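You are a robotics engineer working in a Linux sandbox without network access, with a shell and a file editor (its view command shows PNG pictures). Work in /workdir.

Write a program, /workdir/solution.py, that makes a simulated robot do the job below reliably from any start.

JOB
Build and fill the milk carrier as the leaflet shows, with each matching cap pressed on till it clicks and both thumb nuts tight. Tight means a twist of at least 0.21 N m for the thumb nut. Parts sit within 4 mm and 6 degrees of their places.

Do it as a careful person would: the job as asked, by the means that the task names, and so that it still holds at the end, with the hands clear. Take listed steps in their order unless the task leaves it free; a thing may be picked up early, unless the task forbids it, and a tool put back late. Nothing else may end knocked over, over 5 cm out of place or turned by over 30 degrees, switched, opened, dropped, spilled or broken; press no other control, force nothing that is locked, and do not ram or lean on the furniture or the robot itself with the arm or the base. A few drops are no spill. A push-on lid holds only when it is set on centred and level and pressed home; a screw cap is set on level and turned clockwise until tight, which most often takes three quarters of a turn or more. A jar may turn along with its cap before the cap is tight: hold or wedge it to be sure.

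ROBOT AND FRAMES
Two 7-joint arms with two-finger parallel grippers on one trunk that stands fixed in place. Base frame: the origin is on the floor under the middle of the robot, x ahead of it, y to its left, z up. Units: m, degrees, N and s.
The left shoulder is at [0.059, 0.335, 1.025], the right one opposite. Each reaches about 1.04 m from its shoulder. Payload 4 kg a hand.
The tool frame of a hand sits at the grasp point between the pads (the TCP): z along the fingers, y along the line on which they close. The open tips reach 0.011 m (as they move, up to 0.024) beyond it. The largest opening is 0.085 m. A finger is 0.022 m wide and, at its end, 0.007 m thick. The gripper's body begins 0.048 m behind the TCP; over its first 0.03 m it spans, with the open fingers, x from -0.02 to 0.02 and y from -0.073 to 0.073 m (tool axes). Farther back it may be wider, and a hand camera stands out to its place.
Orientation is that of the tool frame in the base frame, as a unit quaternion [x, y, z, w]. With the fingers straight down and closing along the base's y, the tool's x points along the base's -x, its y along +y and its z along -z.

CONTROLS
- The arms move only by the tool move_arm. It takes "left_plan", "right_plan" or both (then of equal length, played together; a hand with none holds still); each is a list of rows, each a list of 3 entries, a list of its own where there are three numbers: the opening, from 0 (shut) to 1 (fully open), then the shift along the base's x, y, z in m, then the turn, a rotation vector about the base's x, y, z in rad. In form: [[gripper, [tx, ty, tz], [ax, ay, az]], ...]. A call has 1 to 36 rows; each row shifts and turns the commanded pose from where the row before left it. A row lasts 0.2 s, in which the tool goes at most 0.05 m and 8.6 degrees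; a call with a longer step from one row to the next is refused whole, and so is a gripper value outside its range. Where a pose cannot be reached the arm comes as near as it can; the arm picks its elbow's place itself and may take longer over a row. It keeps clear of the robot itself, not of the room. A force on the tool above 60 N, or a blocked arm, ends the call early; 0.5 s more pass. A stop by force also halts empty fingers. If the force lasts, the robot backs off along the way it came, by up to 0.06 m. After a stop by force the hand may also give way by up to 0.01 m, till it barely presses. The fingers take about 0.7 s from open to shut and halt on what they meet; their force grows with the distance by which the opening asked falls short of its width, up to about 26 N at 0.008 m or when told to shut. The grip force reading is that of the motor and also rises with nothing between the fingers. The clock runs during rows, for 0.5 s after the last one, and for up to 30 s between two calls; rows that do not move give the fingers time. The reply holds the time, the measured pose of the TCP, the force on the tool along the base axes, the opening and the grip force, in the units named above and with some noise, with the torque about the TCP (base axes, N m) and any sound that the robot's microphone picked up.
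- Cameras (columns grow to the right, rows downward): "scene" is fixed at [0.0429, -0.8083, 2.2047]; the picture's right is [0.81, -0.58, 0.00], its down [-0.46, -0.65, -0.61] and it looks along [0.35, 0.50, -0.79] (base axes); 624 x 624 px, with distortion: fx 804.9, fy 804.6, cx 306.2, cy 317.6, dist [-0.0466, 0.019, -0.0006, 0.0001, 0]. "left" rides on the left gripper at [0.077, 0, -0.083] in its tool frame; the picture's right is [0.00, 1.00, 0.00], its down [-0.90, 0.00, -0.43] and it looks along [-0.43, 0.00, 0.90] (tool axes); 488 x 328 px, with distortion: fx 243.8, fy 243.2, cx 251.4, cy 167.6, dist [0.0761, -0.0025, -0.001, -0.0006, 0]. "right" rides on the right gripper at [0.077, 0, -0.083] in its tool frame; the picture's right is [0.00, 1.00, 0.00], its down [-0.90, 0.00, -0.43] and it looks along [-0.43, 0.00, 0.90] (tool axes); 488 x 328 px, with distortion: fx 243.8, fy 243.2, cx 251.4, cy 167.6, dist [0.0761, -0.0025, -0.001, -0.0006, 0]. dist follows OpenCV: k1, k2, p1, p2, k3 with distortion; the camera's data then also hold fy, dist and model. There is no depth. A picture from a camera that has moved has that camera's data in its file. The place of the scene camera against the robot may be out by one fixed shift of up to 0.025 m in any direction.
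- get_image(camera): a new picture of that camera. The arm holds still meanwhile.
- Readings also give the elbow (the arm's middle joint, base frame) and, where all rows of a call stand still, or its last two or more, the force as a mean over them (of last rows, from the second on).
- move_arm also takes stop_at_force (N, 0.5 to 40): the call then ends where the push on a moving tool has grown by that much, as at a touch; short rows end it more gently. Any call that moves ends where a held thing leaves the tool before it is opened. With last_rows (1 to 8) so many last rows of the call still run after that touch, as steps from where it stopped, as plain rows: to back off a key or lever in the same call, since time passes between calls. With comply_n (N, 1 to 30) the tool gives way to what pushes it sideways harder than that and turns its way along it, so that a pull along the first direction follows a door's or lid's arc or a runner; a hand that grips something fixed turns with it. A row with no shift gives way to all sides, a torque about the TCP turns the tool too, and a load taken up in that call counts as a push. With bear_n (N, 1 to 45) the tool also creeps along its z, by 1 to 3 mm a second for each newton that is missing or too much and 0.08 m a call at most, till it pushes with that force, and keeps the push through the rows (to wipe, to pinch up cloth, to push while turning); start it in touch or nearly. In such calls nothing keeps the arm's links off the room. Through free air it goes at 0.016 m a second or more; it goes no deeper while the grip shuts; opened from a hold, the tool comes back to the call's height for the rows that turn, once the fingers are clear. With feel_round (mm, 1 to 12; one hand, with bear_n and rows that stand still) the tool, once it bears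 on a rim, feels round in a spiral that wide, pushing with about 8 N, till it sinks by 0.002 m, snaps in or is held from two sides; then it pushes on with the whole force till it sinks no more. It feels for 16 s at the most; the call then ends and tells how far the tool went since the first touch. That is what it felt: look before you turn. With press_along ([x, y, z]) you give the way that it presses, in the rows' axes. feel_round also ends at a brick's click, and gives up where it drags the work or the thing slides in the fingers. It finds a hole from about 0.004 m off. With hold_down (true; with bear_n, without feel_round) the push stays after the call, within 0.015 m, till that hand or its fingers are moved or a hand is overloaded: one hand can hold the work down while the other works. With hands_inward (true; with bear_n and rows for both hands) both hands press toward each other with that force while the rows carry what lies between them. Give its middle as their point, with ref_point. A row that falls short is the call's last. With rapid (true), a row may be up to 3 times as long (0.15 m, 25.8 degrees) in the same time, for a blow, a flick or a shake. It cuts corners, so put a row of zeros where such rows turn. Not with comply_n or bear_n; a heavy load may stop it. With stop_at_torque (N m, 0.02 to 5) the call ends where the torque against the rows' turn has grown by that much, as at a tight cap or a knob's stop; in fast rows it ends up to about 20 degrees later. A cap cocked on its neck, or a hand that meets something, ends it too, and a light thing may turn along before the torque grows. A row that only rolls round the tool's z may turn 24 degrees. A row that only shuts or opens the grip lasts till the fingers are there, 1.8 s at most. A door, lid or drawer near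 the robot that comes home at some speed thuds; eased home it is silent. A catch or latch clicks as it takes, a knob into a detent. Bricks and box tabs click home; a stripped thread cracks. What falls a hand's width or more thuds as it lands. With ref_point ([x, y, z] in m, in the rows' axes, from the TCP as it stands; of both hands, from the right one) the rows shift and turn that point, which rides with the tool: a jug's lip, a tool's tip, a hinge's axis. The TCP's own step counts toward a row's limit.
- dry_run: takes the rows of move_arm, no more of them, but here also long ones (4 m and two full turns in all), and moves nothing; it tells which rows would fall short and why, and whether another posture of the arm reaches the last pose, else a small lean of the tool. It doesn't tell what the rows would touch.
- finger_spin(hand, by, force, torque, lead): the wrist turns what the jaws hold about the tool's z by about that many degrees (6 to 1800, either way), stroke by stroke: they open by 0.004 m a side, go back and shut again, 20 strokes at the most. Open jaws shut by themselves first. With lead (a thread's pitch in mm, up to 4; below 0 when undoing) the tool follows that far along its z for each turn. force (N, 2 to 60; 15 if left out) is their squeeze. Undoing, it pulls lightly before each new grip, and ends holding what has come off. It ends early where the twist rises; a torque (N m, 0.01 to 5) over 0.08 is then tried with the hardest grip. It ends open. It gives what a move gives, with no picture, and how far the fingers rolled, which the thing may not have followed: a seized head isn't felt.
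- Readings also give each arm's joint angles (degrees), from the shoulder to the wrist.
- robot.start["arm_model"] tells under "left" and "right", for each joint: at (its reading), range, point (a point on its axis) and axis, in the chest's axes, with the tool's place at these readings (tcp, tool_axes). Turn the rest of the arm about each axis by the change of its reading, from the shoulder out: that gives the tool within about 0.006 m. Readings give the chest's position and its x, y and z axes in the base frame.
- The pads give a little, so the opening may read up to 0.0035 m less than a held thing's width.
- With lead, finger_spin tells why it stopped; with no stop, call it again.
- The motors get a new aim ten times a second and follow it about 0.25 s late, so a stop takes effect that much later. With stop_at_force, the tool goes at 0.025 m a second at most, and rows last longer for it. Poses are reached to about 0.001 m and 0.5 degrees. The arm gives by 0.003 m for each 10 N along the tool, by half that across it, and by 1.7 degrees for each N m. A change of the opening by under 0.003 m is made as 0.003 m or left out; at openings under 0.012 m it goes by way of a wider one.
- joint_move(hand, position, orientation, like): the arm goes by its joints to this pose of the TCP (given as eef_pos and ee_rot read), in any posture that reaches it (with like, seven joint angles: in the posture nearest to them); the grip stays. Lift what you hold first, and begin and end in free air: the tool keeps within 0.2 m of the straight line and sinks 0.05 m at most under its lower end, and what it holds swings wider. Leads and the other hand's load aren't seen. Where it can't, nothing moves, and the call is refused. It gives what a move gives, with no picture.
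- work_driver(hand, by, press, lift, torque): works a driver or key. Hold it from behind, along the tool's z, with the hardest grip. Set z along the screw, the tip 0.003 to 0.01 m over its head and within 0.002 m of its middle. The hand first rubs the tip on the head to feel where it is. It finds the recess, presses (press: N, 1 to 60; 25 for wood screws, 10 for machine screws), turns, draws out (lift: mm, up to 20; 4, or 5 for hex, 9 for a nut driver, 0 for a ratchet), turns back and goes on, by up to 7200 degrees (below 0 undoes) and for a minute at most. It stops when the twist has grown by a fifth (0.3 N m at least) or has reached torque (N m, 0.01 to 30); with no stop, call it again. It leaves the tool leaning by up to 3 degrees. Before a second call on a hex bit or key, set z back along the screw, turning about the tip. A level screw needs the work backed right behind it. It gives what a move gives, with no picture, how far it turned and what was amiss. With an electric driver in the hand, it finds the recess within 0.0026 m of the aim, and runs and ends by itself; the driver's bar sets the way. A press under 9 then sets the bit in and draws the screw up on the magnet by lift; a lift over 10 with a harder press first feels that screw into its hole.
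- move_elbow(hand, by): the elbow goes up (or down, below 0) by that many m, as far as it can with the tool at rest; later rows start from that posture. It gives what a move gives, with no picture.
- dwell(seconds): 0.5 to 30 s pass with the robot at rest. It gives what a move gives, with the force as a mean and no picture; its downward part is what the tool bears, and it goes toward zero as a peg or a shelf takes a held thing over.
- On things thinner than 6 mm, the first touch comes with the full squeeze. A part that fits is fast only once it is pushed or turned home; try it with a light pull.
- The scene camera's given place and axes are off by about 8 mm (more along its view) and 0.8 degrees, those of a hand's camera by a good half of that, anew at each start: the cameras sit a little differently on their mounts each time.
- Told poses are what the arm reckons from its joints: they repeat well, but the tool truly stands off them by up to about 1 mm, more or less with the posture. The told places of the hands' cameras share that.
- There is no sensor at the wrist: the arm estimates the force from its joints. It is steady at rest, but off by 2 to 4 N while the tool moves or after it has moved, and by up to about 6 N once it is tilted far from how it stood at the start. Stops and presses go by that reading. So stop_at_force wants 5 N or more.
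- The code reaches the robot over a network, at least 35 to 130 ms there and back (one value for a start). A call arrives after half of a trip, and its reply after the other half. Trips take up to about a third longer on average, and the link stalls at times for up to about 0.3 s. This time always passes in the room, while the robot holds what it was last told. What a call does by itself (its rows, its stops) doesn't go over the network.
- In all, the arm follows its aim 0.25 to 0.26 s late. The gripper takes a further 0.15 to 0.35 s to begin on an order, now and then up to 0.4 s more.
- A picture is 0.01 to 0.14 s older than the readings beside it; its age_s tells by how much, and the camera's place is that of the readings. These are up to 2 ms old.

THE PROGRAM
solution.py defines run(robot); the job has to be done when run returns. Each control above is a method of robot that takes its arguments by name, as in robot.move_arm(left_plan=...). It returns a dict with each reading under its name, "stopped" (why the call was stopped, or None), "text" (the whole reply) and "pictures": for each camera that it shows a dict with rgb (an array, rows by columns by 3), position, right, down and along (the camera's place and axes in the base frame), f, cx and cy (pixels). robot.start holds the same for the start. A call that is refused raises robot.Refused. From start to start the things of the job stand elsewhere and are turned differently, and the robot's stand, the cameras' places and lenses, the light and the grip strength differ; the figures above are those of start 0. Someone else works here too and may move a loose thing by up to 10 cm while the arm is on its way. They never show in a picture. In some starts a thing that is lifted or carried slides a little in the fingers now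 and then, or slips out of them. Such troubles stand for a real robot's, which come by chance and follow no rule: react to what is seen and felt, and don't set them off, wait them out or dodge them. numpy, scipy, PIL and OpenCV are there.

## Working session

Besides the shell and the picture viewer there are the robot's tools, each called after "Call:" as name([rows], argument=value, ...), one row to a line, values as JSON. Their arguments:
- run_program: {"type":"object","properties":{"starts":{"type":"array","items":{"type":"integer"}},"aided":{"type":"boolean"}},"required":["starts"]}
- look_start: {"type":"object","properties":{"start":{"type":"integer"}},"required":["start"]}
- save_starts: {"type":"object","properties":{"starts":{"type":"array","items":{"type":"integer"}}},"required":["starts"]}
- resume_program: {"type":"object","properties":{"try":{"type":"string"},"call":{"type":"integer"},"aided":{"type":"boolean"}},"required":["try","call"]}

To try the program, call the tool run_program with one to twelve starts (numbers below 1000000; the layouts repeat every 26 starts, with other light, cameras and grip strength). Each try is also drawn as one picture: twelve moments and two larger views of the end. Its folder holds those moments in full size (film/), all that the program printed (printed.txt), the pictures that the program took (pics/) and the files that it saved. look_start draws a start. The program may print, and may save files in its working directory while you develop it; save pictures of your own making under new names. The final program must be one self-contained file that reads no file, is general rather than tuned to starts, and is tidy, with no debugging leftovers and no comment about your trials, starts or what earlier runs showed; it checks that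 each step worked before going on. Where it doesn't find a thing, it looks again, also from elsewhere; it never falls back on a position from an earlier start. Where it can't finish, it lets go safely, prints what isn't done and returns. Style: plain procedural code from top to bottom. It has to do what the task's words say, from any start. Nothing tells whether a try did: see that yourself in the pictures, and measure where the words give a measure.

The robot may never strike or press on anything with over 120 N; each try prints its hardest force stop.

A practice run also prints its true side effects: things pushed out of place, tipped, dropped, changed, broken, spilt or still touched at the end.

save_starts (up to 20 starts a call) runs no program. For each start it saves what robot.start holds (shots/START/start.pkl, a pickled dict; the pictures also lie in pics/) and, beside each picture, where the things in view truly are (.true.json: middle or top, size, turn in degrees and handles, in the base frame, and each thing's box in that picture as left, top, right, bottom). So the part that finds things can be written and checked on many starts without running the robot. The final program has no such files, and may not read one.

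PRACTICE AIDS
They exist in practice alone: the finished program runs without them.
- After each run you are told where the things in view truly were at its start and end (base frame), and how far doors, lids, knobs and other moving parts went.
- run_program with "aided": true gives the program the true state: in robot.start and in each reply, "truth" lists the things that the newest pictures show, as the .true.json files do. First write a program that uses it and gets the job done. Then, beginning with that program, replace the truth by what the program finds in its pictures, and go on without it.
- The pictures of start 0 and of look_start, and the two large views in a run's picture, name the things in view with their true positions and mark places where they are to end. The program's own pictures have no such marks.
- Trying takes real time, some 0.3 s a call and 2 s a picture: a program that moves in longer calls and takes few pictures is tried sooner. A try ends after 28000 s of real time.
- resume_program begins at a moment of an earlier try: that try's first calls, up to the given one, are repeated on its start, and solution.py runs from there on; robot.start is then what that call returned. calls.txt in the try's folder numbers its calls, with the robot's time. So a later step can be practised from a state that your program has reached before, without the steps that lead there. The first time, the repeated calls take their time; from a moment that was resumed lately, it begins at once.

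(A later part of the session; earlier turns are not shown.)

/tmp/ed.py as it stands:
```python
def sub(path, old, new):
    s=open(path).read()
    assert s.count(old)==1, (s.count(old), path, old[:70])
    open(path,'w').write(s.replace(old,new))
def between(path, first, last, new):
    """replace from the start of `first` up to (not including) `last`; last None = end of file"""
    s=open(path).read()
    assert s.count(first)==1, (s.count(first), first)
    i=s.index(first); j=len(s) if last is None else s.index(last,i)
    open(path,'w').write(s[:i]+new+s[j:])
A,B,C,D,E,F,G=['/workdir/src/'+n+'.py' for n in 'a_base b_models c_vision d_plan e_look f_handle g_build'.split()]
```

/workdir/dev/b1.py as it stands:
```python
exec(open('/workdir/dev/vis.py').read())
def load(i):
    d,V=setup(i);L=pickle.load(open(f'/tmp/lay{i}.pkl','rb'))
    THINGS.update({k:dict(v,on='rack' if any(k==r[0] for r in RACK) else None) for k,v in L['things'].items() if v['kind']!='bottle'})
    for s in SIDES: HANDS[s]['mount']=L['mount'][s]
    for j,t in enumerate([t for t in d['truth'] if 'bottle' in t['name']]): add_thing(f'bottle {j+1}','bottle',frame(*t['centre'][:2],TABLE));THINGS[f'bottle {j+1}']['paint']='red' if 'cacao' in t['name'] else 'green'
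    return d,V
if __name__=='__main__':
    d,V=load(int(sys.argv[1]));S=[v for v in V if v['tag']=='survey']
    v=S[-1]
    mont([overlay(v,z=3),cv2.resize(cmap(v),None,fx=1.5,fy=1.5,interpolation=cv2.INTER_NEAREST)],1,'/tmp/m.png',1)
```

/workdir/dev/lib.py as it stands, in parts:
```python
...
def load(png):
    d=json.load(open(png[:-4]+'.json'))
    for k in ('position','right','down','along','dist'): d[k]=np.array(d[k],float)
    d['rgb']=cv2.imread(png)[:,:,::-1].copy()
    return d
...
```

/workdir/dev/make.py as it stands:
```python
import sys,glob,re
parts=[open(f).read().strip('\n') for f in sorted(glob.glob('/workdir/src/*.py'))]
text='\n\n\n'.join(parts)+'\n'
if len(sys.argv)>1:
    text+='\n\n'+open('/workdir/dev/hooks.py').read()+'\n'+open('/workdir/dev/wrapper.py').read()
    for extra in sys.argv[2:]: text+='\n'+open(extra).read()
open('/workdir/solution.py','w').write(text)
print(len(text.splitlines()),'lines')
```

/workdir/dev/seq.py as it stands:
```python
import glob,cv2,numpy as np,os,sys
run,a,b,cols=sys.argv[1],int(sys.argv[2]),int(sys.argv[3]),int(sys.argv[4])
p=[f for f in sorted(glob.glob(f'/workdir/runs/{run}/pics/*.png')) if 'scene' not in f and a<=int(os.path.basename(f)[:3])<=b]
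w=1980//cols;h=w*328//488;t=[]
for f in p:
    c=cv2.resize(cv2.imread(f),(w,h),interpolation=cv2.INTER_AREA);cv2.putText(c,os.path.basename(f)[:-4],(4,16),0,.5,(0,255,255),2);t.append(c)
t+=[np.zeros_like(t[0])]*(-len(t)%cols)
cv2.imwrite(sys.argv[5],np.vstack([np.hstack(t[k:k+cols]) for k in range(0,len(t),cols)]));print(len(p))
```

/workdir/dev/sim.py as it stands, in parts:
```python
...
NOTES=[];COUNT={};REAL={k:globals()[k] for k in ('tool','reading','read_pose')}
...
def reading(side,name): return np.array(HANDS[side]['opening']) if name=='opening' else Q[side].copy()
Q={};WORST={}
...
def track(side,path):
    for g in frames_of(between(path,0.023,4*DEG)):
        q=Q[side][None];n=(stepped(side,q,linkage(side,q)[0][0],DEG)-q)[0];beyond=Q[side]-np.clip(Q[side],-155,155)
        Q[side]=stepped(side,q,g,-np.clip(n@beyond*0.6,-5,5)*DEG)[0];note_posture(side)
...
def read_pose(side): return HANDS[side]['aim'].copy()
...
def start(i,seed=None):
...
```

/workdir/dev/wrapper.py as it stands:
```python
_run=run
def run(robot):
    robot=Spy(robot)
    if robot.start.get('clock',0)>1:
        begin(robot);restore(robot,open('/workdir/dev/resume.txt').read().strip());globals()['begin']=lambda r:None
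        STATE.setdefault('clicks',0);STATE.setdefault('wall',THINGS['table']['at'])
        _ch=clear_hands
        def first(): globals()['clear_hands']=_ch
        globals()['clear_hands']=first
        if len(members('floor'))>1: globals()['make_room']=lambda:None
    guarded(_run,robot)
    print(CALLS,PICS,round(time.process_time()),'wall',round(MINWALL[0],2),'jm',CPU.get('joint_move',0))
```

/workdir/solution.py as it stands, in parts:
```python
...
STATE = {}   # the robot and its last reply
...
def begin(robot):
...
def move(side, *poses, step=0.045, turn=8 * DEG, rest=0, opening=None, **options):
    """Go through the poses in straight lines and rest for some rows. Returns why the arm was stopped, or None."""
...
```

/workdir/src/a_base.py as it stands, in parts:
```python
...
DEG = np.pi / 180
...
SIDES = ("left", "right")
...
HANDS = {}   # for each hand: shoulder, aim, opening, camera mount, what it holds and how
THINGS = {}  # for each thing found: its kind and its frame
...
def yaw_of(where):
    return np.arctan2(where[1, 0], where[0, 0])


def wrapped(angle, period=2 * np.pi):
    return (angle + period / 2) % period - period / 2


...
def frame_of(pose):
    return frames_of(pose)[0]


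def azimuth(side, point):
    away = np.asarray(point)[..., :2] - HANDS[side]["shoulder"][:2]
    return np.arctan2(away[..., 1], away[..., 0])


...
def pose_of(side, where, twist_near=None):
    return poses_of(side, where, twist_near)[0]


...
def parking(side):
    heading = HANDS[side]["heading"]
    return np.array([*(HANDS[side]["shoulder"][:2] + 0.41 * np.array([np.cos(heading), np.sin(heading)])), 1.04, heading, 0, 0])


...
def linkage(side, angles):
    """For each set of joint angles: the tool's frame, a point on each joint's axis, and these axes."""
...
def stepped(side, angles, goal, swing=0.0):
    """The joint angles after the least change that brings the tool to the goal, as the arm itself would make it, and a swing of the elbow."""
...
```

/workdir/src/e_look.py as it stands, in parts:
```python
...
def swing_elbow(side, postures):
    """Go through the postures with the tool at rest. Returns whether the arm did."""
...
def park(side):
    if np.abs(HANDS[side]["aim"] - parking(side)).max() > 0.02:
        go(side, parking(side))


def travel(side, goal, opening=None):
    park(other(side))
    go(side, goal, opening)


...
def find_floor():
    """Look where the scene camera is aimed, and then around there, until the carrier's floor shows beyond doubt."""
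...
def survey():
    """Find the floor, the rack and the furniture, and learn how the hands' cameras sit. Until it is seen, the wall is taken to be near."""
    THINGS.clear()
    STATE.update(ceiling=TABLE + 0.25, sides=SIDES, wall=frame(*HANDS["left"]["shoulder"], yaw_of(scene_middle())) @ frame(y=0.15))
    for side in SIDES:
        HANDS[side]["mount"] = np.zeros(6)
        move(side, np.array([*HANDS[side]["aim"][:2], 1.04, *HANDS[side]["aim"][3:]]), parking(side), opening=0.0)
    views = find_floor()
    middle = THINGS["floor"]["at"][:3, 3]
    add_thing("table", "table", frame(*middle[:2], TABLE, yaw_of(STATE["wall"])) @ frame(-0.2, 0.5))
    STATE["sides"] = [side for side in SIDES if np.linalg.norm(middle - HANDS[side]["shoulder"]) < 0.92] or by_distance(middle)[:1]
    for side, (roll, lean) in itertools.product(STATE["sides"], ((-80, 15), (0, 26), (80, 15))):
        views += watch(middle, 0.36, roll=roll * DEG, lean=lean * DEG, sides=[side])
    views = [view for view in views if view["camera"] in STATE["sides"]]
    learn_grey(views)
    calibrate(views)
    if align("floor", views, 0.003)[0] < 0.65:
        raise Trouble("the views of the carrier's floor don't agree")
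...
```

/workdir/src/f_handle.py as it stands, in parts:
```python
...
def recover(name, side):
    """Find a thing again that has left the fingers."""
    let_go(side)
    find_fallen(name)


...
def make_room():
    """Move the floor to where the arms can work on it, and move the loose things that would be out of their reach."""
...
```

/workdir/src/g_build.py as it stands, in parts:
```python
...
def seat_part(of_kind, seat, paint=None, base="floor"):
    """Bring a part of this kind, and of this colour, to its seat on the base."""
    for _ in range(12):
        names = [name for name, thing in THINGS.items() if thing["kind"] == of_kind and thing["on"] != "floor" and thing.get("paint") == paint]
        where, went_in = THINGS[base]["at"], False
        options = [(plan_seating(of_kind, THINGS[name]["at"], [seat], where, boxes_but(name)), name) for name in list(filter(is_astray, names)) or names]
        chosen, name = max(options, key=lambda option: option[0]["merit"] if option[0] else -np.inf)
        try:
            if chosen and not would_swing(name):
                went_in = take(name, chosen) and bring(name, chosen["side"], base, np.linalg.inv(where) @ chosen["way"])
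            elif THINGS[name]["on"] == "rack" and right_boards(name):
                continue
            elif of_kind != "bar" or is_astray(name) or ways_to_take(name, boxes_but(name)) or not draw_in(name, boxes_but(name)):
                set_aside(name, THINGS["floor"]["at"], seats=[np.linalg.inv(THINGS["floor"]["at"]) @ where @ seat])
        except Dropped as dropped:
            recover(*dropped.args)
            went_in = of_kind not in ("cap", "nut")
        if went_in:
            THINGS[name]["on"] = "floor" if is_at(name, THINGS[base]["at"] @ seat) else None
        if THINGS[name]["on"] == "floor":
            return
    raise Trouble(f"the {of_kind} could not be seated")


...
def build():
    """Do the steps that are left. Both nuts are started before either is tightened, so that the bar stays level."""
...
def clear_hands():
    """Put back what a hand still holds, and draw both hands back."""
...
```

```bash
cd /workdir; python3 - <<'E'
import glob,json,numpy as np
for f in sorted(glob.glob('runs/044_start203/pics/*.json'))[-26:]:
    j=json.load(open(f));print(f.split('/')[-1],np.round(j['position'],3),np.round(j['along'],2))
E
ls runs/044_start203/film; python3 dev/seq.py 044_start203 40 70 6 /tmp/a.png
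```

```text
061_right.json [0.533 0.118 1.12 ] [ 0.45 -0.04 -0.89]
067_left.json [0.62  0.224 1.19 ] [ 0.  0. -1.]
087_left.json [0.634 0.464 1.19 ] [ 0.01  0.   -1.  ]
091_left.json [0.62 0.56 1.19] [ 0.01  0.   -1.  ]
093_left.json [0.709 0.53  1.184] [ 0.16 -0.   -0.99]
109_left.json [0.71  0.181 1.184] [ 0.16 -0.   -0.99]
118_left.json [0.58 0.08 1.19] [ 0.01 -0.   -1.  ]
128_right.json [ 0.711 -0.17   1.183] [ 0.16  0.   -0.99]
131_right.json [ 0.582 -0.219  1.188] [ 0.01  0.   -1.  ]
134_right.json [0.57  0.198 1.041] [-0.01 -0.   -1.  ]
136_right.json [0.569 0.198 0.98 ] [-0.01 -0.   -1.  ]
144_right.json [ 0.658 -0.118  0.979] [-0.01 -0.01 -1.  ]
150_right.json [ 0.65  -0.132  0.979] [-0.01 -0.01 -1.  ]
161_left.json [0.592 0.013 1.021] [-0.31  0.17 -0.94]
164_left.json [0.592 0.014 0.896] [-0.31  0.17 -0.94]
174_left.json [0.648 0.417 0.892] [-0.34 -0.08 -0.94]
180_left.json [0.645 0.417 0.894] [-0.34 -0.09 -0.94]
188_left.json [0.615 0.079 1.021] [-0.3   0.17 -0.94]
191_left.json [0.615 0.079 0.896] [-0.3   0.17 -0.94]
209_left.json [0.709 0.583 0.891] [-0.34  0.09 -0.94]
214_left.json [0.705 0.584 0.895] [-0.34  0.09 -0.94]
236_left.json [0.718 0.102 1.087] [ 0.01 -0.01 -1.  ]
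251_left.json [0.786 0.205 1.082] [-0.35  0.01 -0.94]
252_right.json [0.751 0.009 1.089] [-0.16 -0.09 -0.98]
262_left.json [0.66  0.24  1.081] [-0.35 -0.03 -0.94]
263_right.json [0.643 0.04  1.09 ] [-0.15 -0.1  -0.98]
00_0s.png
01_23s.png
02_40s.png
03_71s.png
04_94s.png
05_119s.png
06_146s.png
07_186s.png
08_230s.png
09_287s.png
10_342s.png
11_413s.png
4
```

```bash
cd /workdir; export OMP_NUM_THREADS=1; cat > /tmp/r203.py <<'E'
import sys;sys.argv=['x','-'];exec(open('/workdir/dev/sim.py').read())
start(21)
for n,t in THINGS.items(): print(n,t['at'][:3,3].round(3),round(yaw_of(t['at'])/DEG))
print([ (s,HANDS[s]['shoulder'].round(3)) for s in SIDES], Q)
S=pickle.load(open('/workdir/shots/203/start.pkl','rb'));print(S['left_joint angles'],S['left_eef_pos'],S['chest position'])
E
python3 /tmp/r203.py; V=1 W=1 timeout 100 python3 dev/sim.py 21,21 2>&1 | head -40 | cut -c1-220
```

```text
floor [0.719 0.1   0.756] -1
rack [0.732 0.368 0.74 ] -2
short divider 1 [0.73  0.301 0.745] -2
short divider 2 [0.731 0.333 0.745] -2
long divider [0.732 0.369 0.745] -2
side board 1 [0.733 0.404 0.745] -2
side board 2 [0.734 0.438 0.745] -2
end board 1 [0.735 0.477 0.76 ] -1
end board 2 [0.737 0.525 0.76 ] -2
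table [0.483 0.683 0.74 ] 0
leaflet [0.93 0.17 0.74] -3
block 1 [ 0.826 -0.261  0.74 ] 27
block 2 [0.56  0.198 0.74 ] 0
bar 1 [0.849 0.114 0.74 ] 83
cap 1 [0.578 0.555 0.74 ] 0
cap 2 [0.567 0.321 0.74 ] 0
cap 3 [0.553 0.47  0.74 ] 0
cap 4 [0.715 0.6   0.74 ] 0
nut 1 [0.559 0.112 0.74 ] 0
nut 2 [0.535 0.047 0.74 ] 0
bottle 1 [ 0.573 -0.105  0.74 ] 0
bottle 2 [ 0.721 -0.085  0.74 ] 0
bottle 3 [ 0.73 -0.18  0.74] 0
bottle 4 [ 0.567 -0.195  0.74 ] 0
[('left', array([0.059, 0.335, 1.025])), ('right', array([ 0.06 , -0.335,  1.025]))] {'left': array([-18.6116,  14.7625,   2.058 ,  90.3809,  -0.5416,  74.8556,   1.4823]), 'right': array([-18.9982,  14.8343,   2.507 ,  90.2943,  -0.6564,  74.8882,   1.6003])}
[138.2, -42.8, 82.2, 84.4, 43.1, 99.4, 130.0] [0.4718, 0.2688, 1.0839] [-0.0, 0.0, 1.0247]
21 ok 47s lr1.4 calls 268 jm 0 wall 16 j6 31 j2 12 -j6 -104 -j7 -153 -j5 -27 -sw -47 | A:block2 across A:nut1 A:nut2 F rake | HIGH:bottle3
21 ok 47s lr1.4 calls 268 jm 0 wall 16 j6 31 j2 12 -j6 -104 -j7 -153 -j5 -27 -sw -48 | A:block2 across A:nut1 A:nut2 F rake | HIGH:bottle3
```

View /workdir/runs/044_start203/film/11_413s.png

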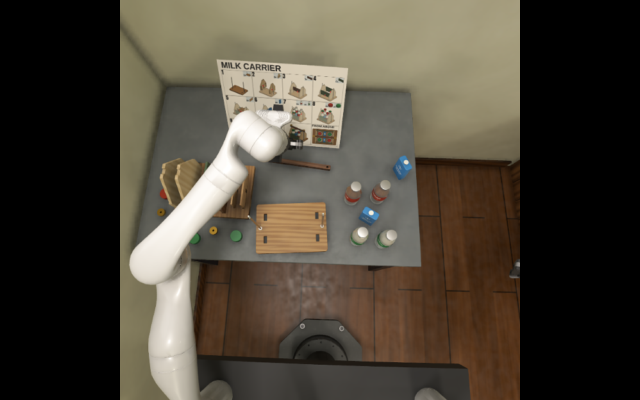

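```bash
cd /workdir; export OMP_NUM_THREADS=1; python3 - <<'E'
import glob,pickle,numpy as np
R=[]
for f in sorted(glob.glob('shots/*/start.pkl'),key=lambda f:int(f.split('/')[1])):
    S=pickle.load(open(f,'rb'))
    for s in('left','right'):
        q=np.array(S[s+'_joint angles']);R.append(q)
        if q[1]<10 or abs(q[0])>85 or q[3]<0 or q[5]<20 or abs(q[4])>90: print(f,s,q,S[s+'_eef_pos'],S[s+'_elbow'])
R=np.array(R);print(len(R),R.min(0),R.max(0));print(S['arm_model']['left']['range'])
E
cat > /tmp/r203.py <<'E'
import sys;sys.argv=['x','-'];exec(open('/workdir/dev/sim.py').read())
start(21)
S=pickle.load(open('/workdir/shots/203/start.pkl','rb'))
s='left';Q[s]=np.array(S['left_joint angles'],float);p=pose_of(s,linkage(s,Q[s][None])[0][0]);p[3]=azimuth(s,p)+HANDS[s]['roll sign']*Q[s][6]*DEG+wrapped(p[3]-azimuth(s,p)-HANDS[s]['roll sign']*Q[s][6]*DEG);track(s,np.array([p,parking(s)]));print(Q)
try: make_room();NOTES.append('|');build();clear_hands();print('ok')
except Trouble as e: print(e,[f.name for f in traceback.extract_tb(sys.exc_info()[2])],Q)
print(COUNT,WORST,NOTES)
E
timeout 100 python3 /tmp/r203.py
```

```text
shots/8/start.pkl right [  -7.7    5.7   28.7  106.3   -2.9   68.8 -142.7] [0.3402, -0.5146, 1.0197] [0.1032, -0.342, 1.4429]
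shots/19/start.pkl right [  -1.6    2.3   24.5  101.7   -1.    76.2 -153.6] [0.356, -0.466, 1.0606] [0.079, -0.337, 1.4449]
shots/203/start.pkl left [138.2 -42.8  82.2  84.4  43.1  99.4 130. ] [0.4718, 0.2688, 1.0839] [0.277, 0.5089, 1.3379]
54 [ -52.4  -42.8  -92.7   44.9  -36.1   68.  -154.3] [138.2  39.5  82.2 106.3  43.1  99.4 154.5]
[[-175.0, 175.0], [-126.0, 126.0], [-175.0, 175.0], [2.0, 145.0], [-175.0, 175.0], [-117.0, 117.0], [-175.0, 175.0]]
{'left': array([121.8714, -18.8993, 132.0509,  91.5896,  14.3575,  75.9174, -11.0607]), 'right': array([-18.9982,  14.8343,   2.507 ,  90.2943,  -0.6564,  74.8882,   1.6003])}
ok
{'live': True, 'now': 'nut 2', 'calls': 490, 'rows': 3154, 'lrt': 1.384678032, 'jm': 188} {'wall': 4, 'j6': 32, 'j2': -86, '-j6': -114, '-j7': -167, '-j5': -94, '-sw': -98, '-dev': np.float64(-1.0)} ['A:block2', 'across', 'A:nut1', 'A:nut2', 'F', 'rake', '|', 'HIGH:bottle3']
```

Call:
save_starts(starts=[212,213,214,215,216,217,218,219,220,221,222,223,224,225,226,227,228,229,230,231])

```text
shots/212: start.pkl, pics/000_scene.true.json, pics/000_right.true.json, pics/000_left.true.json
shots/213: start.pkl, pics/000_scene.true.json, pics/000_right.true.json, pics/000_left.true.json
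shots/214: start.pkl, pics/000_scene.true.json, pics/000_right.true.json, pics/000_left.true.json
shots/215: start.pkl, pics/000_scene.true.json, pics/000_right.true.json, pics/000_left.true.json
shots/216: start.pkl, pics/000_scene.true.json, pics/000_right.true.json, pics/000_left.true.json
shots/217: start.pkl, pics/000_scene.true.json, pics/000_right.true.json, pics/000_left.true.json
shots/218: start.pkl, pics/000_scene.true.json, pics/000_right.true.json, pics/000_left.true.json
shots/219: start.pkl, pics/000_scene.true.json, pics/000_right.true.json, pics/000_left.true.json
shots/220: start.pkl, pics/000_scene.true.json, pics/000_right.true.json, pics/000_left.true.json
shots/221: start.pkl, pics/000_scene.true.json, pics/000_right.true.json, pics/000_left.true.json
shots/222: start.pkl, pics/000_scene.true.json, pics/000_right.true.json, pics/000_left.true.json
shots/223: start.pkl, pics/000_scene.true.json, pics/000_right.true.json, pics/000_left.true.json
shots/224: start.pkl, pics/000_scene.true.json, pics/000_right.true.json, pics/000_left.true.json
shots/225: start.pkl, pics/000_scene.true.json, pics/000_right.true.json, pics/000_left.true.json
shots/226: start.pkl, pics/000_scene.true.json, pics/000_right.true.json, pics/000_left.true.json
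shots/227: start.pkl, pics/000_scene.true.json, pics/000_right.true.json, pics/000_left.true.json
shots/228: start.pkl, pics/000_scene.true.json, pics/000_right.true.json, pics/000_left.true.json
shots/229: start.pkl, pics/000_scene.true.json, pics/000_right.true.json, pics/000_left.true.json
shots/230: start.pkl, pics/000_scene.true.json, pics/000_right.true.json, pics/000_left.true.json
shots/231: start.pkl, pics/000_scene.true.json, pics/000_right.true.json, pics/000_left.true.json
```

```bash
cd /workdir; export OMP_NUM_THREADS=1; python3 - <<'E'
import glob,pickle,numpy as np
R=[]
for f in sorted(glob.glob('shots/2[1-3]?/start.pkl')):
    S=pickle.load(open(f,'rb'))
    for s in('left','right'):
        q=np.array(S[s+'_joint angles']);R.append(q)
        if q[1]<10 or abs(q[0])>70 or q[3]<0 or q[5]<20 or abs(q[4])>90: print(f,s,q,S[s+'_eef_pos'],S[s+'_elbow'])
R=np.array(R);print(len(R),R.min(0),R.max(0))
E
python3 - <<'E'
exec(open('/workdir/dev/ed.py').read())
p='/workdir/src/e_look.py';s=open(p).read()
s=s.replace('''def travel(side, goal, opening=None):
''','''def right_shoulder(side):
    """A shoulder that is bent backward leaves the joints beside it little room to turn. Bring such an arm to its parking pose in the usual posture."""
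    if reading(side, "joint angles")[1] > 0:
        return
    hand = HANDS[side]
    hand["aim"], usual = parking(side), np.array([[hand["heading"] / DEG * (1 if side == "right" else -1), 15, 0, 90, 0, 75, 0]])
    for _ in range(3):
        usual = stepped(side, usual, frame_of(hand["aim"]))
    if not swing_elbow(side, usual):
        hand["aim"] = read_pose(side)


def travel(side, goal, opening=None):
''').replace('def right_shoulder','def mend_shoulder')
s=s.replace('''parking(side), opening=0.0)
    views = find_floor()''','''parking(side), opening=0.0)
    for side in SIDES:
        mend_shoulder(side)
    views = find_floor()''')
open(p,'w').write(s)
p='/workdir/src/g_build.py';s=open(p).read()
s=s.replace('''            recover(*dropped.args)
            park(side)


def give_up''','''            recover(*dropped.args)
            park(side)
        mend_shoulder(side)


def give_up''')
open(p,'w').write(s)
E
diff -r src bak/src_044
cat > /tmp/r203.py <<'E'
import sys;sys.argv=['x','-'];exec(open('/workdir/dev/sim.py').read())
start(21)
S=pickle.load(open('/workdir/shots/203/start.pkl','rb'))
for s in SIDES:
  for sign in (1,-1):
    q=np.array(S['left_joint angles'],float)*[sign,1,sign,1,sign,1,sign];Q[s]=q
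    p=pose_of(s,linkage(s,Q[s][None])[0][0]);HANDS[s]['heading']=azimuth(s,p);r=azimuth(s,p)+HANDS[s]['roll sign']*Q[s][6]*DEG;p[3]=r+wrapped(p[3]-r);track(s,np.array([p,parking(s)]));q0=Q[s].copy();HANDS[s]['aim']=parking(s)
    mend_shoulder(s);W,P,_=linkage(s,np.linspace(q0,Q[s],9))
    print(s,q0.round(),Q[s].round(),'tool off',(W[:,:3,3]-W[0,:3,3]).min(0).round(3),(W[:,:3,3]-W[0,:3,3]).max(0).round(3),'elbow y',P[:,3,1].round(2),'end',np.abs(W[-1]-frame_of(parking(s))).max().round(4))
E
timeout 100 python3 /tmp/r203.py
```

```text
shots/220/start.pkl right [  31.7    7.9   59.6   96.9   -6.9   79.  -151. ] [0.3921, -0.4483, 1.0716] [0.118, -0.304, 1.4411]
40 [ -52.     7.9  -92.    71.3  -37.    69.1 -154.4] [ 56.   39.6  79.3  96.9  38.4  89.5 151.7]
diff -r src/e_look.py bak/src_044/e_look.py
99,110d98
< def mend_shoulder(side):
<     """A shoulder that is bent backward leaves the joints beside it little room to turn. Bring such an arm to its parking pose in the usual posture."""
<     if reading(side, "joint angles")[1] > 0:
<         return
<     hand = HANDS[side]
<     hand["aim"], usual = parking(side), np.array([[hand["heading"] / DEG * (1 if side == "right" else -1), 15, 0, 90, 0, 75, 0]])
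<     for _ in range(3):
<         usual = stepped(side, usual, frame_of(hand["aim"]))
<     if not swing_elbow(side, usual):
<         hand["aim"] = read_pose(side)
< 
< 
248,249d235
<     for side in SIDES:
<         mend_shoulder(side)
diff -r src/g_build.py bak/src_044/g_build.py
235d234
<         mend_shoulder(side)
left [148. -19. 129.  92.  15.  76. -12.] [ 8. 14.  0. 91. -0. 75.  1.] tool off [-0.013 -0.006 -0.   ] [0.    0.01  0.104] elbow y [0.39 0.4  0.39 0.37 0.34 0.32 0.3  0.3  0.32] end 0.0
left [-151.  -21. -128.   89.  -17.   78.   21.] [-5. 15.  0. 91. -0. 75.  1.] tool off [-0.032 -0.013 -0.   ] [0.    0.012 0.114] elbow y [0.24 0.23 0.24 0.27 0.3  0.34 0.36 0.36 0.34] end 0.0
right [148. -19. 129.  92.  15.  76. -12.] [ 8. 15.  0. 91. -0. 75.  1.] tool off [-0.013 -0.01  -0.   ] [0.    0.006 0.105] elbow y [-0.39 -0.4  -0.39 -0.37 -0.34 -0.32 -0.3  -0.3  -0.32] end 0.0
right [-151.  -21. -128.   89.  -17.   78.   21.] [-5. 15.  0. 90. -0. 75.  1.] tool off [-0.032 -0.012 -0.   ] [0.    0.013 0.115] elbow y [-0.24 -0.23 -0.24 -0.27 -0.3  -0.34 -0.36 -0.36 -0.34] end 0.0
```

```bash
cd /workdir; cp -r src bak/src_045; python3 dev/make.py; cp solution.py bak/solution_045.py; cat >> solution.py <<'E'


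def run(robot):
    begin(robot)
    for side in SIDES:
        move(side, np.array([*HANDS[side]["aim"][:2], 1.04, *HANDS[side]["aim"][3:]]), parking(side), opening=0.0)
    for side in SIDES:
        print(side, reading(side, "joint angles"), reading(side, "eef_pos"))
        mend_shoulder(side)
        print(side, reading(side, "joint angles"), reading(side, "eef_pos"), HANDS[side]["aim"], read_pose(side), reading(side, "opening"), STATE["reply"]["stopped"])
E
python3 - <<'E'
import glob,cv2,numpy as np
T=[]
for s in [200,201,202,204,205,206,207,208,209,210,211]:
    d=f'/workdir/runs/044_start{s}'
    f=sorted(glob.glob(d+'/film/*.png'))[-1];im=cv2.imread(f);h,w=im.shape[:2];im=im[:,(w-h)//2:(w+h)//2];im=im[int(h*.2):int(h*.8),int(h*.15):int(h*.85)]
    im=cv2.resize(im,(328,280),interpolation=cv2.INTER_CUBIC)
    p=[x for x in sorted(glob.glob(d+'/pics/*.png')) if 'scene' not in x]
    t=np.hstack([im,cv2.resize(cv2.imread(p[-1]),(328,280))]);cv2.putText(t,str(s),(4,18),0,.6,(0,255,255),2);T.append(t)
T+=[np.zeros_like(T[0])]
cv2.imwrite('/tmp/a.png',np.vstack([np.hstack(T[k:k+3]) for k in range(0,12,3)]))
E
```

```text
2769 lines
```

Call:
run_program(starts=[203], aided=true)

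```text
start 203: the program ran to its end; ended at 17 s after 3 calls; force stops 0; side effects: none; picture: runs/047_start203/film.png
truly, at the start (base frame, m): carrier floor middle [0.72, 0.1, 0.844], turned -91.0 degrees; end board middle [0.738, 0.528, 0.835], turned -92.0 degrees; side board middle [0.735, 0.438, 0.78], turned -2.0 degrees; short divider middle [0.731, 0.332, 0.775], turned -92.0 degrees; freezer block middle [0.826, -0.262, 0.792], turned -64.0 degrees; end board middle [0.736, 0.481, 0.835], turned -92.0 degrees; side board middle [0.734, 0.404, 0.78], turned -2.0 degrees; short divider middle [0.73, 0.3, 0.775], turned -92.0 degrees; freezer block middle [0.561, 0.197, 0.792], turned 89.0 degrees; long divider middle [0.733, 0.368, 0.775], turned -2.0 degrees; handle bar middle [0.849, 0.113, 0.748], turned -97.0 degrees; plain milk bottle middle [0.573, -0.105, 0.81], turned -75.0 degrees; cacao milk bottle middle [0.721, -0.085, 0.81], turned 94.0 degrees; cacao milk bottle middle [0.73, -0.18, 0.81], turned -50.0 degrees; plain milk bottle middle [0.567, -0.195, 0.81], turned -60.0 degrees; thumb nut middle [0.56, 0.111, 0.748], turned 56.0 degrees
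truly, at the end (base frame, m): carrier floor middle [0.72, 0.1, 0.844], turned -91.0 degrees; end board middle [0.738, 0.528, 0.835], turned -92.0 degrees; side board middle [0.735, 0.438, 0.78], turned -2.0 degrees; short divider middle [0.731, 0.332, 0.775], turned -92.0 degrees; freezer block middle [0.826, -0.262, 0.792], turned -64.0 degrees; end board middle [0.736, 0.481, 0.835], turned -92.0 degrees; side board middle [0.734, 0.404, 0.78], turned -2.0 degrees; short divider middle [0.73, 0.3, 0.775], turned -92.0 degrees; freezer block middle [0.561, 0.197, 0.792], turned 89.0 degrees; long divider middle [0.733, 0.368, 0.775], turned -2.0 degrees; handle bar middle [0.849, 0.113, 0.748], turned -97.0 degrees; plain milk bottle middle [0.573, -0.105, 0.81], turned -75.0 degrees; cacao milk bottle middle [0.721, -0.085, 0.81], turned 94.0 degrees; cacao milk bottle middle [0.73, -0.18, 0.81], turned -50.0 degrees; plain milk bottle middle [0.567, -0.195, 0.81], turned -60.0 degrees; thumb nut middle [0.56, 0.111, 0.748], turned 56.0 degrees
left [148.6 -20.3 128.6  91.1  16.2  76.5 -14.2] [0.4696 0.2695 1.0398]
left [ 8.8 15.2  0.4 89.9  0.2 74.8 -0.2] [0.4698 0.2694 1.0398] [ 0.46976619  0.26908497  1.04       -0.13920882  0.          0.        ] [ 0.4698      0.2694      1.0398     -0.14218724  0.0061298  -0.00156949] 0.0 None
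right [18.7 14.6 -5.9 90.8  1.3 74.6 -0.6] [ 0.4341 -0.1666  1.0402]
right [18.7 14.6 -5.9 90.8  1.3 74.6 -0.6] [ 0.4341 -0.1666  1.0402] [ 0.43412269 -0.16710583  1.04        0.42303792  0.          0.        ] [ 4.34100000e-01 -1.66600000e-01  1.04020000e+00  4.23024538e-01
  3.90971152e-03 -8.39508608e-04] 0.0 None
```

View /tmp/a.png

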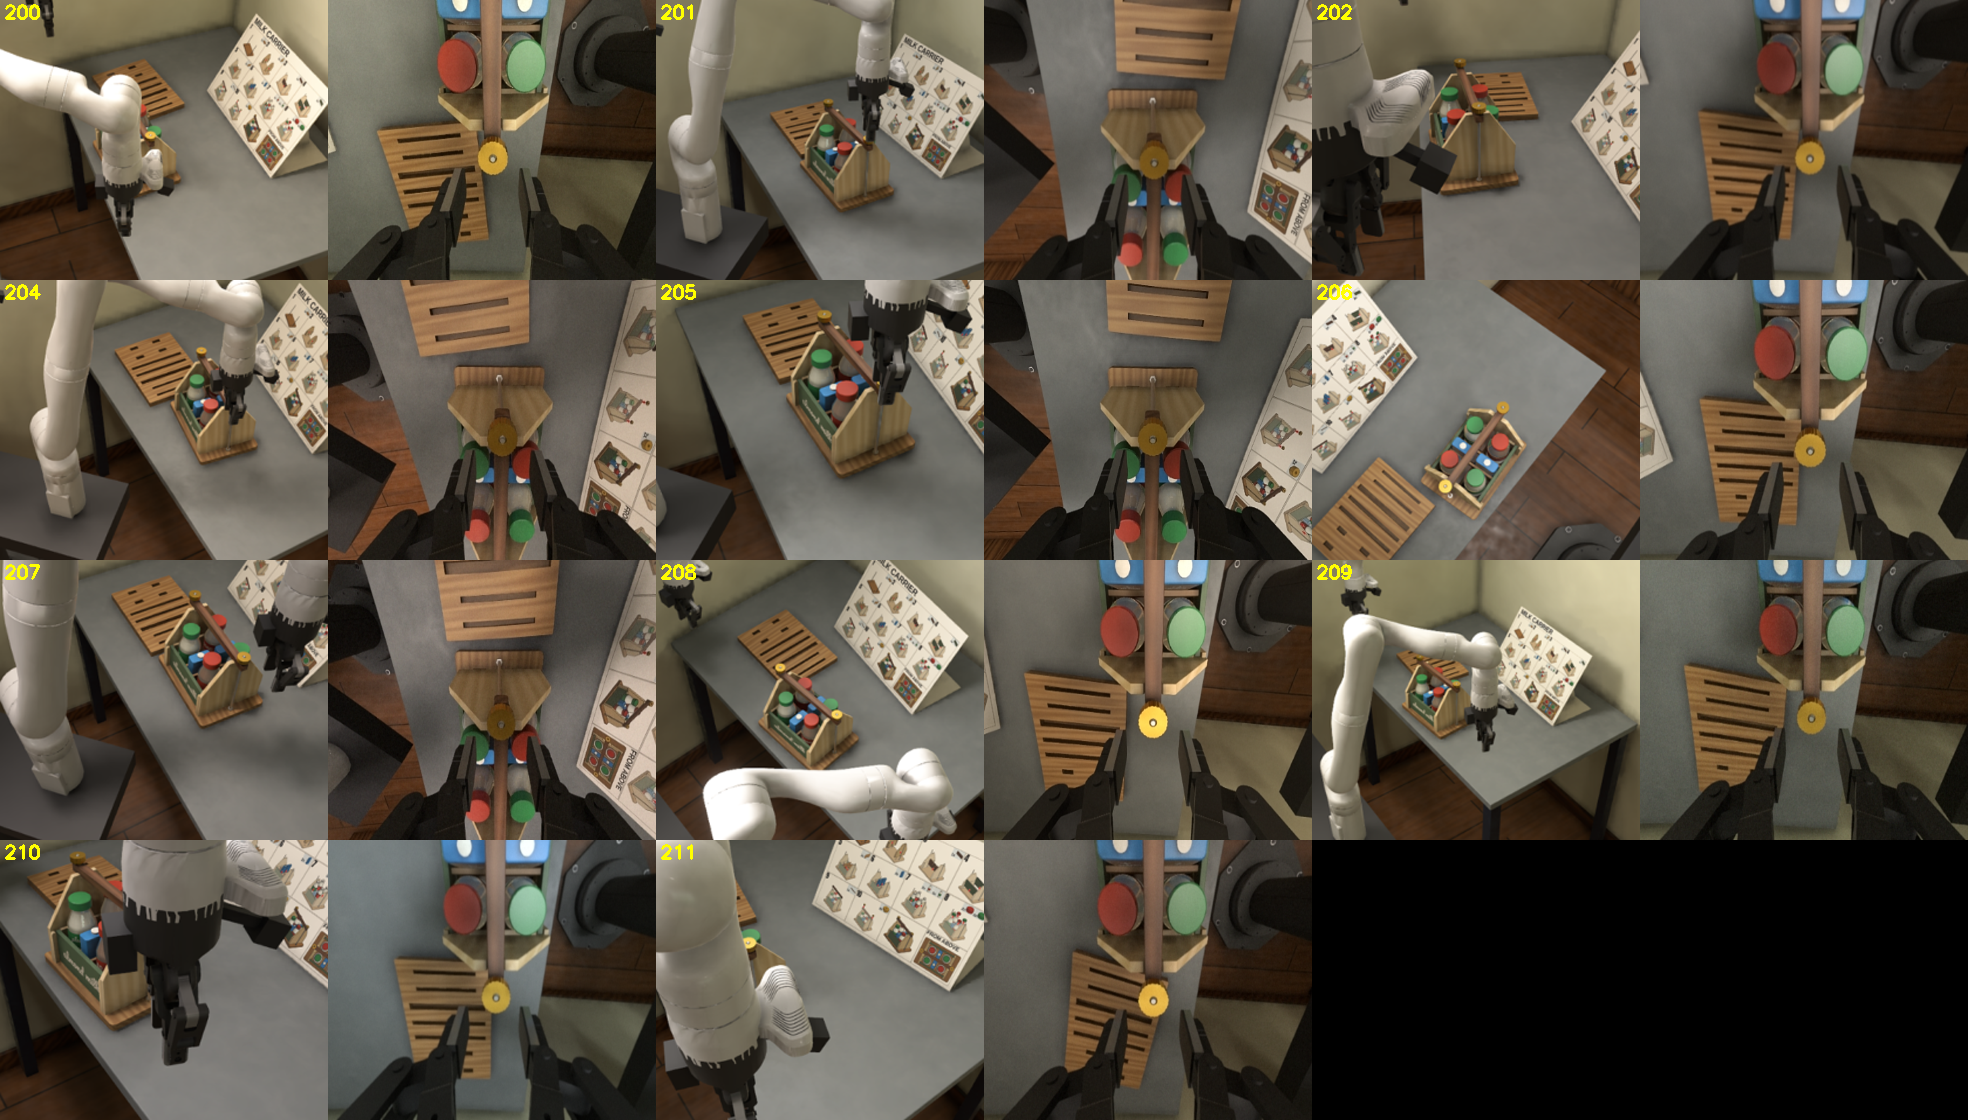

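```bash
cd /workdir; cp bak/solution_045.py solution.py; grep -c "^def run" solution.py; tail -n 22 solution.py
```

```text
1
    print(f"Not finished: {reason}. Not in place: {', '.join(left) or 'nothing'}. The thumb nuts are not known to be tight.")


def run(robot):
    begin(robot)
    reason, done = None, False
    for _ in range(4):
        try:
            if "survey" in STATE:
                clear_hands()
                complete(STATE["survey"])
            else:
                survey()
            if not done:
                make_room()
                build()
                done = True
            return clear_hands()
        except Exception as trouble:
            reason = trouble
    if not done:
        give_up(reason)
```

Call:
run_program(starts=[203])

```text
start 203: the program ran to its end; ended at 1448 s after 618 calls; force stops 0; side effects: none; picture: runs/048_start203/film.png
truly, at the start (base frame, m): carrier floor middle [0.72, 0.1, 0.844], turned -91.0 degrees; end board middle [0.738, 0.528, 0.835], turned -92.0 degrees; side board middle [0.735, 0.438, 0.78], turned -2.0 degrees; short divider middle [0.731, 0.332, 0.775], turned -92.0 degrees; freezer block middle [0.826, -0.262, 0.792], turned -64.0 degrees; end board middle [0.736, 0.481, 0.835], turned -92.0 degrees; side board middle [0.734, 0.404, 0.78], turned -2.0 degrees; short divider middle [0.73, 0.3, 0.775], turned -92.0 degrees; freezer block middle [0.561, 0.197, 0.792], turned 89.0 degrees; long divider middle [0.733, 0.368, 0.775], turned -2.0 degrees; handle bar middle [0.849, 0.113, 0.748], turned -97.0 degrees; plain milk bottle middle [0.573, -0.105, 0.81], turned -75.0 degrees; cacao milk bottle middle [0.721, -0.085, 0.81], turned 94.0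 degrees; cacao milk bottle middle [0.73, -0.18, 0.81], turned -50.0 degrees; plain milk bottle middle [0.567, -0.195, 0.81], turned -60.0 degrees; thumb nut middle [0.56, 0.111, 0.748], turned 56.0 degrees
truly, at the end (base frame, m): carrier floor middle [0.604, 0.127, 0.844], turned -86.0 degrees; end board middle [0.598, 0.216, 0.833], turned 94.0 degrees; side board middle [0.535, 0.123, 0.792], turned -86.0 degrees; short divider middle [0.602, 0.146, 0.787], turned -86.0 degrees; freezer block middle [0.638, 0.13, 0.809], turned -86.0 degrees; end board middle [0.61, 0.04, 0.833], turned -87.0 degrees; side board middle [0.674, 0.133, 0.792], turned -86.0 degrees; short divider middle [0.605, 0.11, 0.787], turned -86.0 degrees; freezer block middle [0.569, 0.126, 0.809], turned 94.0 degrees; long divider middle [0.604, 0.128, 0.787], turned -86.0 degrees; handle bar middle [0.604, 0.128, 0.924], turned -87.0 degrees; plain milk bottle middle [0.565, 0.176, 0.827], turned -116.0 degrees; cacao milk bottle middle [0.638, 0.182, 0.827], turned 142.0 degrees; cacao milk bottle middle [0.571, 0.075, 0.827], turned 29.0 degrees; plain milk bottle middle [0.643, 0.08, 0.827], turned -86.0 degrees; thumb nut middle [0.597, 0.235, 0.94], turned -45.0 degrees
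```

```bash
cd /workdir; cmp solution.py bak/solution_045.py && echo same; echo "printed: [$(cat runs/048_start203/printed.txt)]"; ls -l --time-style=full-iso runs/048_start203 | cut -c30-; python3 - <<'E'
import glob,json,os,numpy as np
for d in sorted(glob.glob('/workdir/runs/044_start*'))+['/workdir/runs/048_start203']:
    F=[f for f in sorted(glob.glob(d+'/pics/*.json')) if 'scene' not in f and 'true' not in f];R=[]
    for f in F:
        j=json.load(open(f));a=np.array(j['along']);dn=np.array(j['down']);R.append((int(os.path.basename(f)[:3]),np.array(j['position']),a*np.cos(.2094)-dn*np.sin(.2094)))
    G=[];k=0
    while k+4<=len(R):
        g=R[k:k+4];A=sum(np.eye(3)-np.outer(r[2],r[2]) for r in g);b=sum((np.eye(3)-np.outer(r[2],r[2]))@r[1] for r in g)
        p=np.linalg.lstsq(A,b,rcond=None)[0];e=max(np.linalg.norm(np.cross(p-r[1],r[2])) for r in g)
        if e<0.012 and np.linalg.eigvalsh(A)[0]>0.1 and g[0][0]>40 and p[2]>0.7: G.append((g[0][0],p.round(2).tolist()));k+=4
        else: k+=1
    print(d[-12:],len(F),G)
E
```

```text
same
printed: []

035 1970-01-01 00:00:00.000000000 +0000 calls.txt
096 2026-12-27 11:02:17.142626128 +0000 film
611 1970-01-01 00:00:00.000000000 +0000 film.png
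288 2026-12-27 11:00:32.976839455 +0000 pics
  0 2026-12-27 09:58:35.990464958 +0000 printed.txt
272 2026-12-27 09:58:35.446924432 +0000 solution.py
044_start200 137 [(247, [0.68, 0.14, 0.81])]
044_start201 125 [(51, [0.28, -0.55, 0.78]), (229, [0.59, -0.51, 0.79]), (269, [0.54, -0.5, 0.76])]
044_start202 122 []
044_start203 33 []
044_start204 148 [(150, [0.47, -0.68, 0.81]), (205, [0.23, -0.84, 0.76]), (271, [0.55, -0.51, 0.82]), (358, [0.34, -0.54, 0.79]), (373, [0.32, -0.45, 0.75]), (443, [0.18, -0.84, 0.8])]
044_start205 116 []
044_start206 146 [(442, [0.65, 0.36, 0.77]), (560, [0.64, -0.19, 0.78]), (571, [0.76, -0.24, 0.75])]
044_start207 108 []
044_start208 118 []
044_start209 123 []
044_start210 119 []
044_start211 128 [(357, [0.61, -0.48, 0.79])]
048_start203 124 []
```

View /workdir/runs/048_start203/film.png

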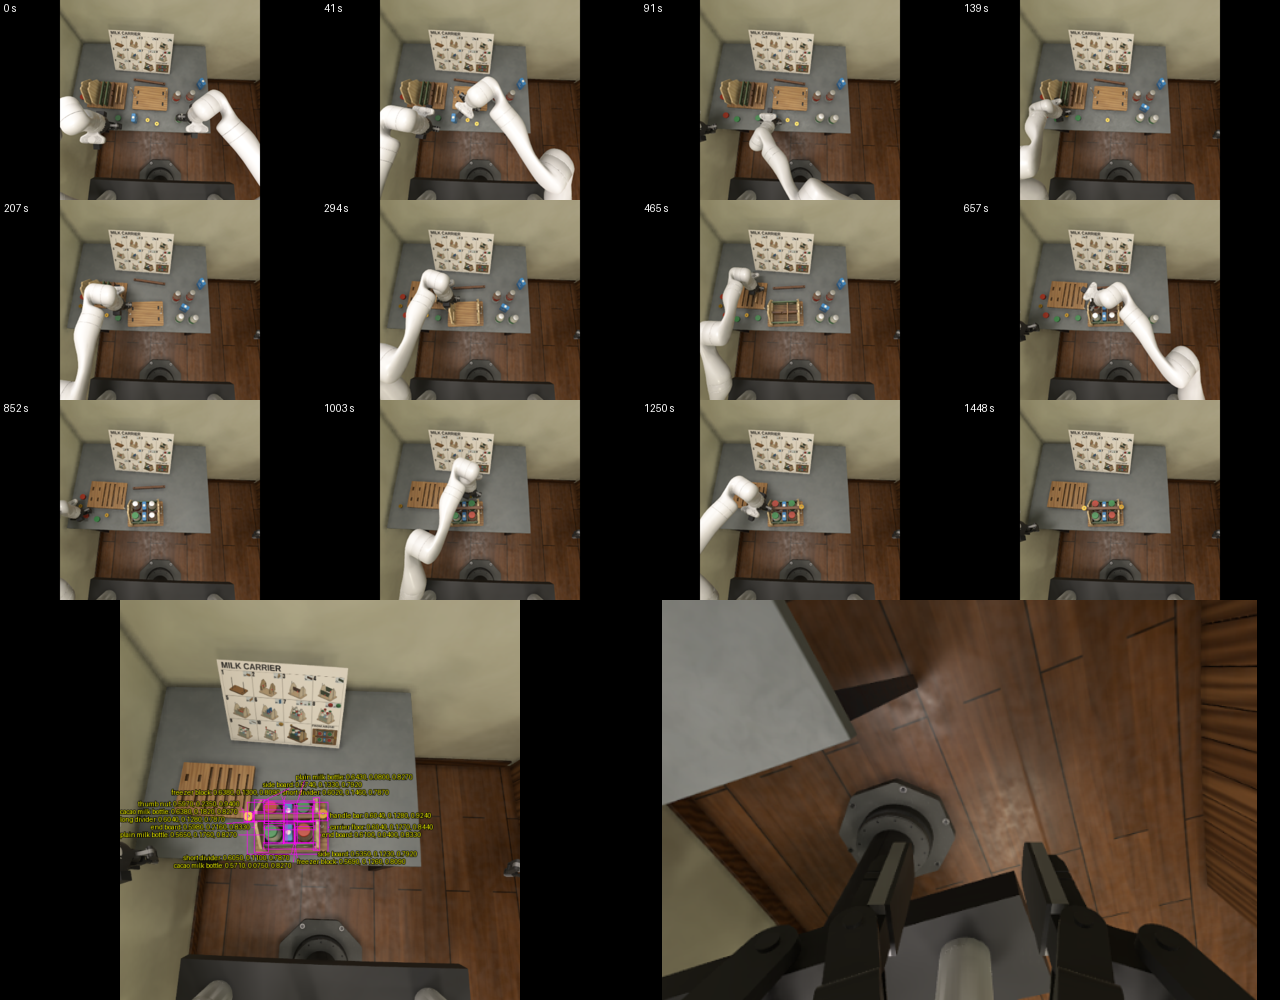

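```bash
cd /workdir; timeout 60 python3 - <<'E'
import glob,os,cv2,numpy as np
G=[(200,247),(201,51),(201,229),(201,269),(204,150),(204,205),(204,271),(204,358),(204,443),(206,442),(206,560),(211,357)]
for part,name in ((G[:6],'a'),(G[6:],'b')):
    rows=[]
    for s,n in part:
        P=[f for f in sorted(glob.glob(f'runs/044_start{s}/pics/*.png')) if 'scene' not in f];k=[int(os.path.basename(f)[:3]) for f in P].index(n);t=[]
        for f in [P[k-3],P[k-2],P[k-1],P[k],P[k+2]]:
            c=cv2.resize(cv2.imread(f),(396,266),interpolation=cv2.INTER_AREA);cv2.putText(c,f'{s} '+os.path.basename(f)[:-4],(4,16),0,.5,(0,255,255),2);t.append(c)
        rows.append(np.hstack(t))
    cv2.imwrite(f'/tmp/{name}.png',np.vstack(rows))
E
```

```text
(no output)
```

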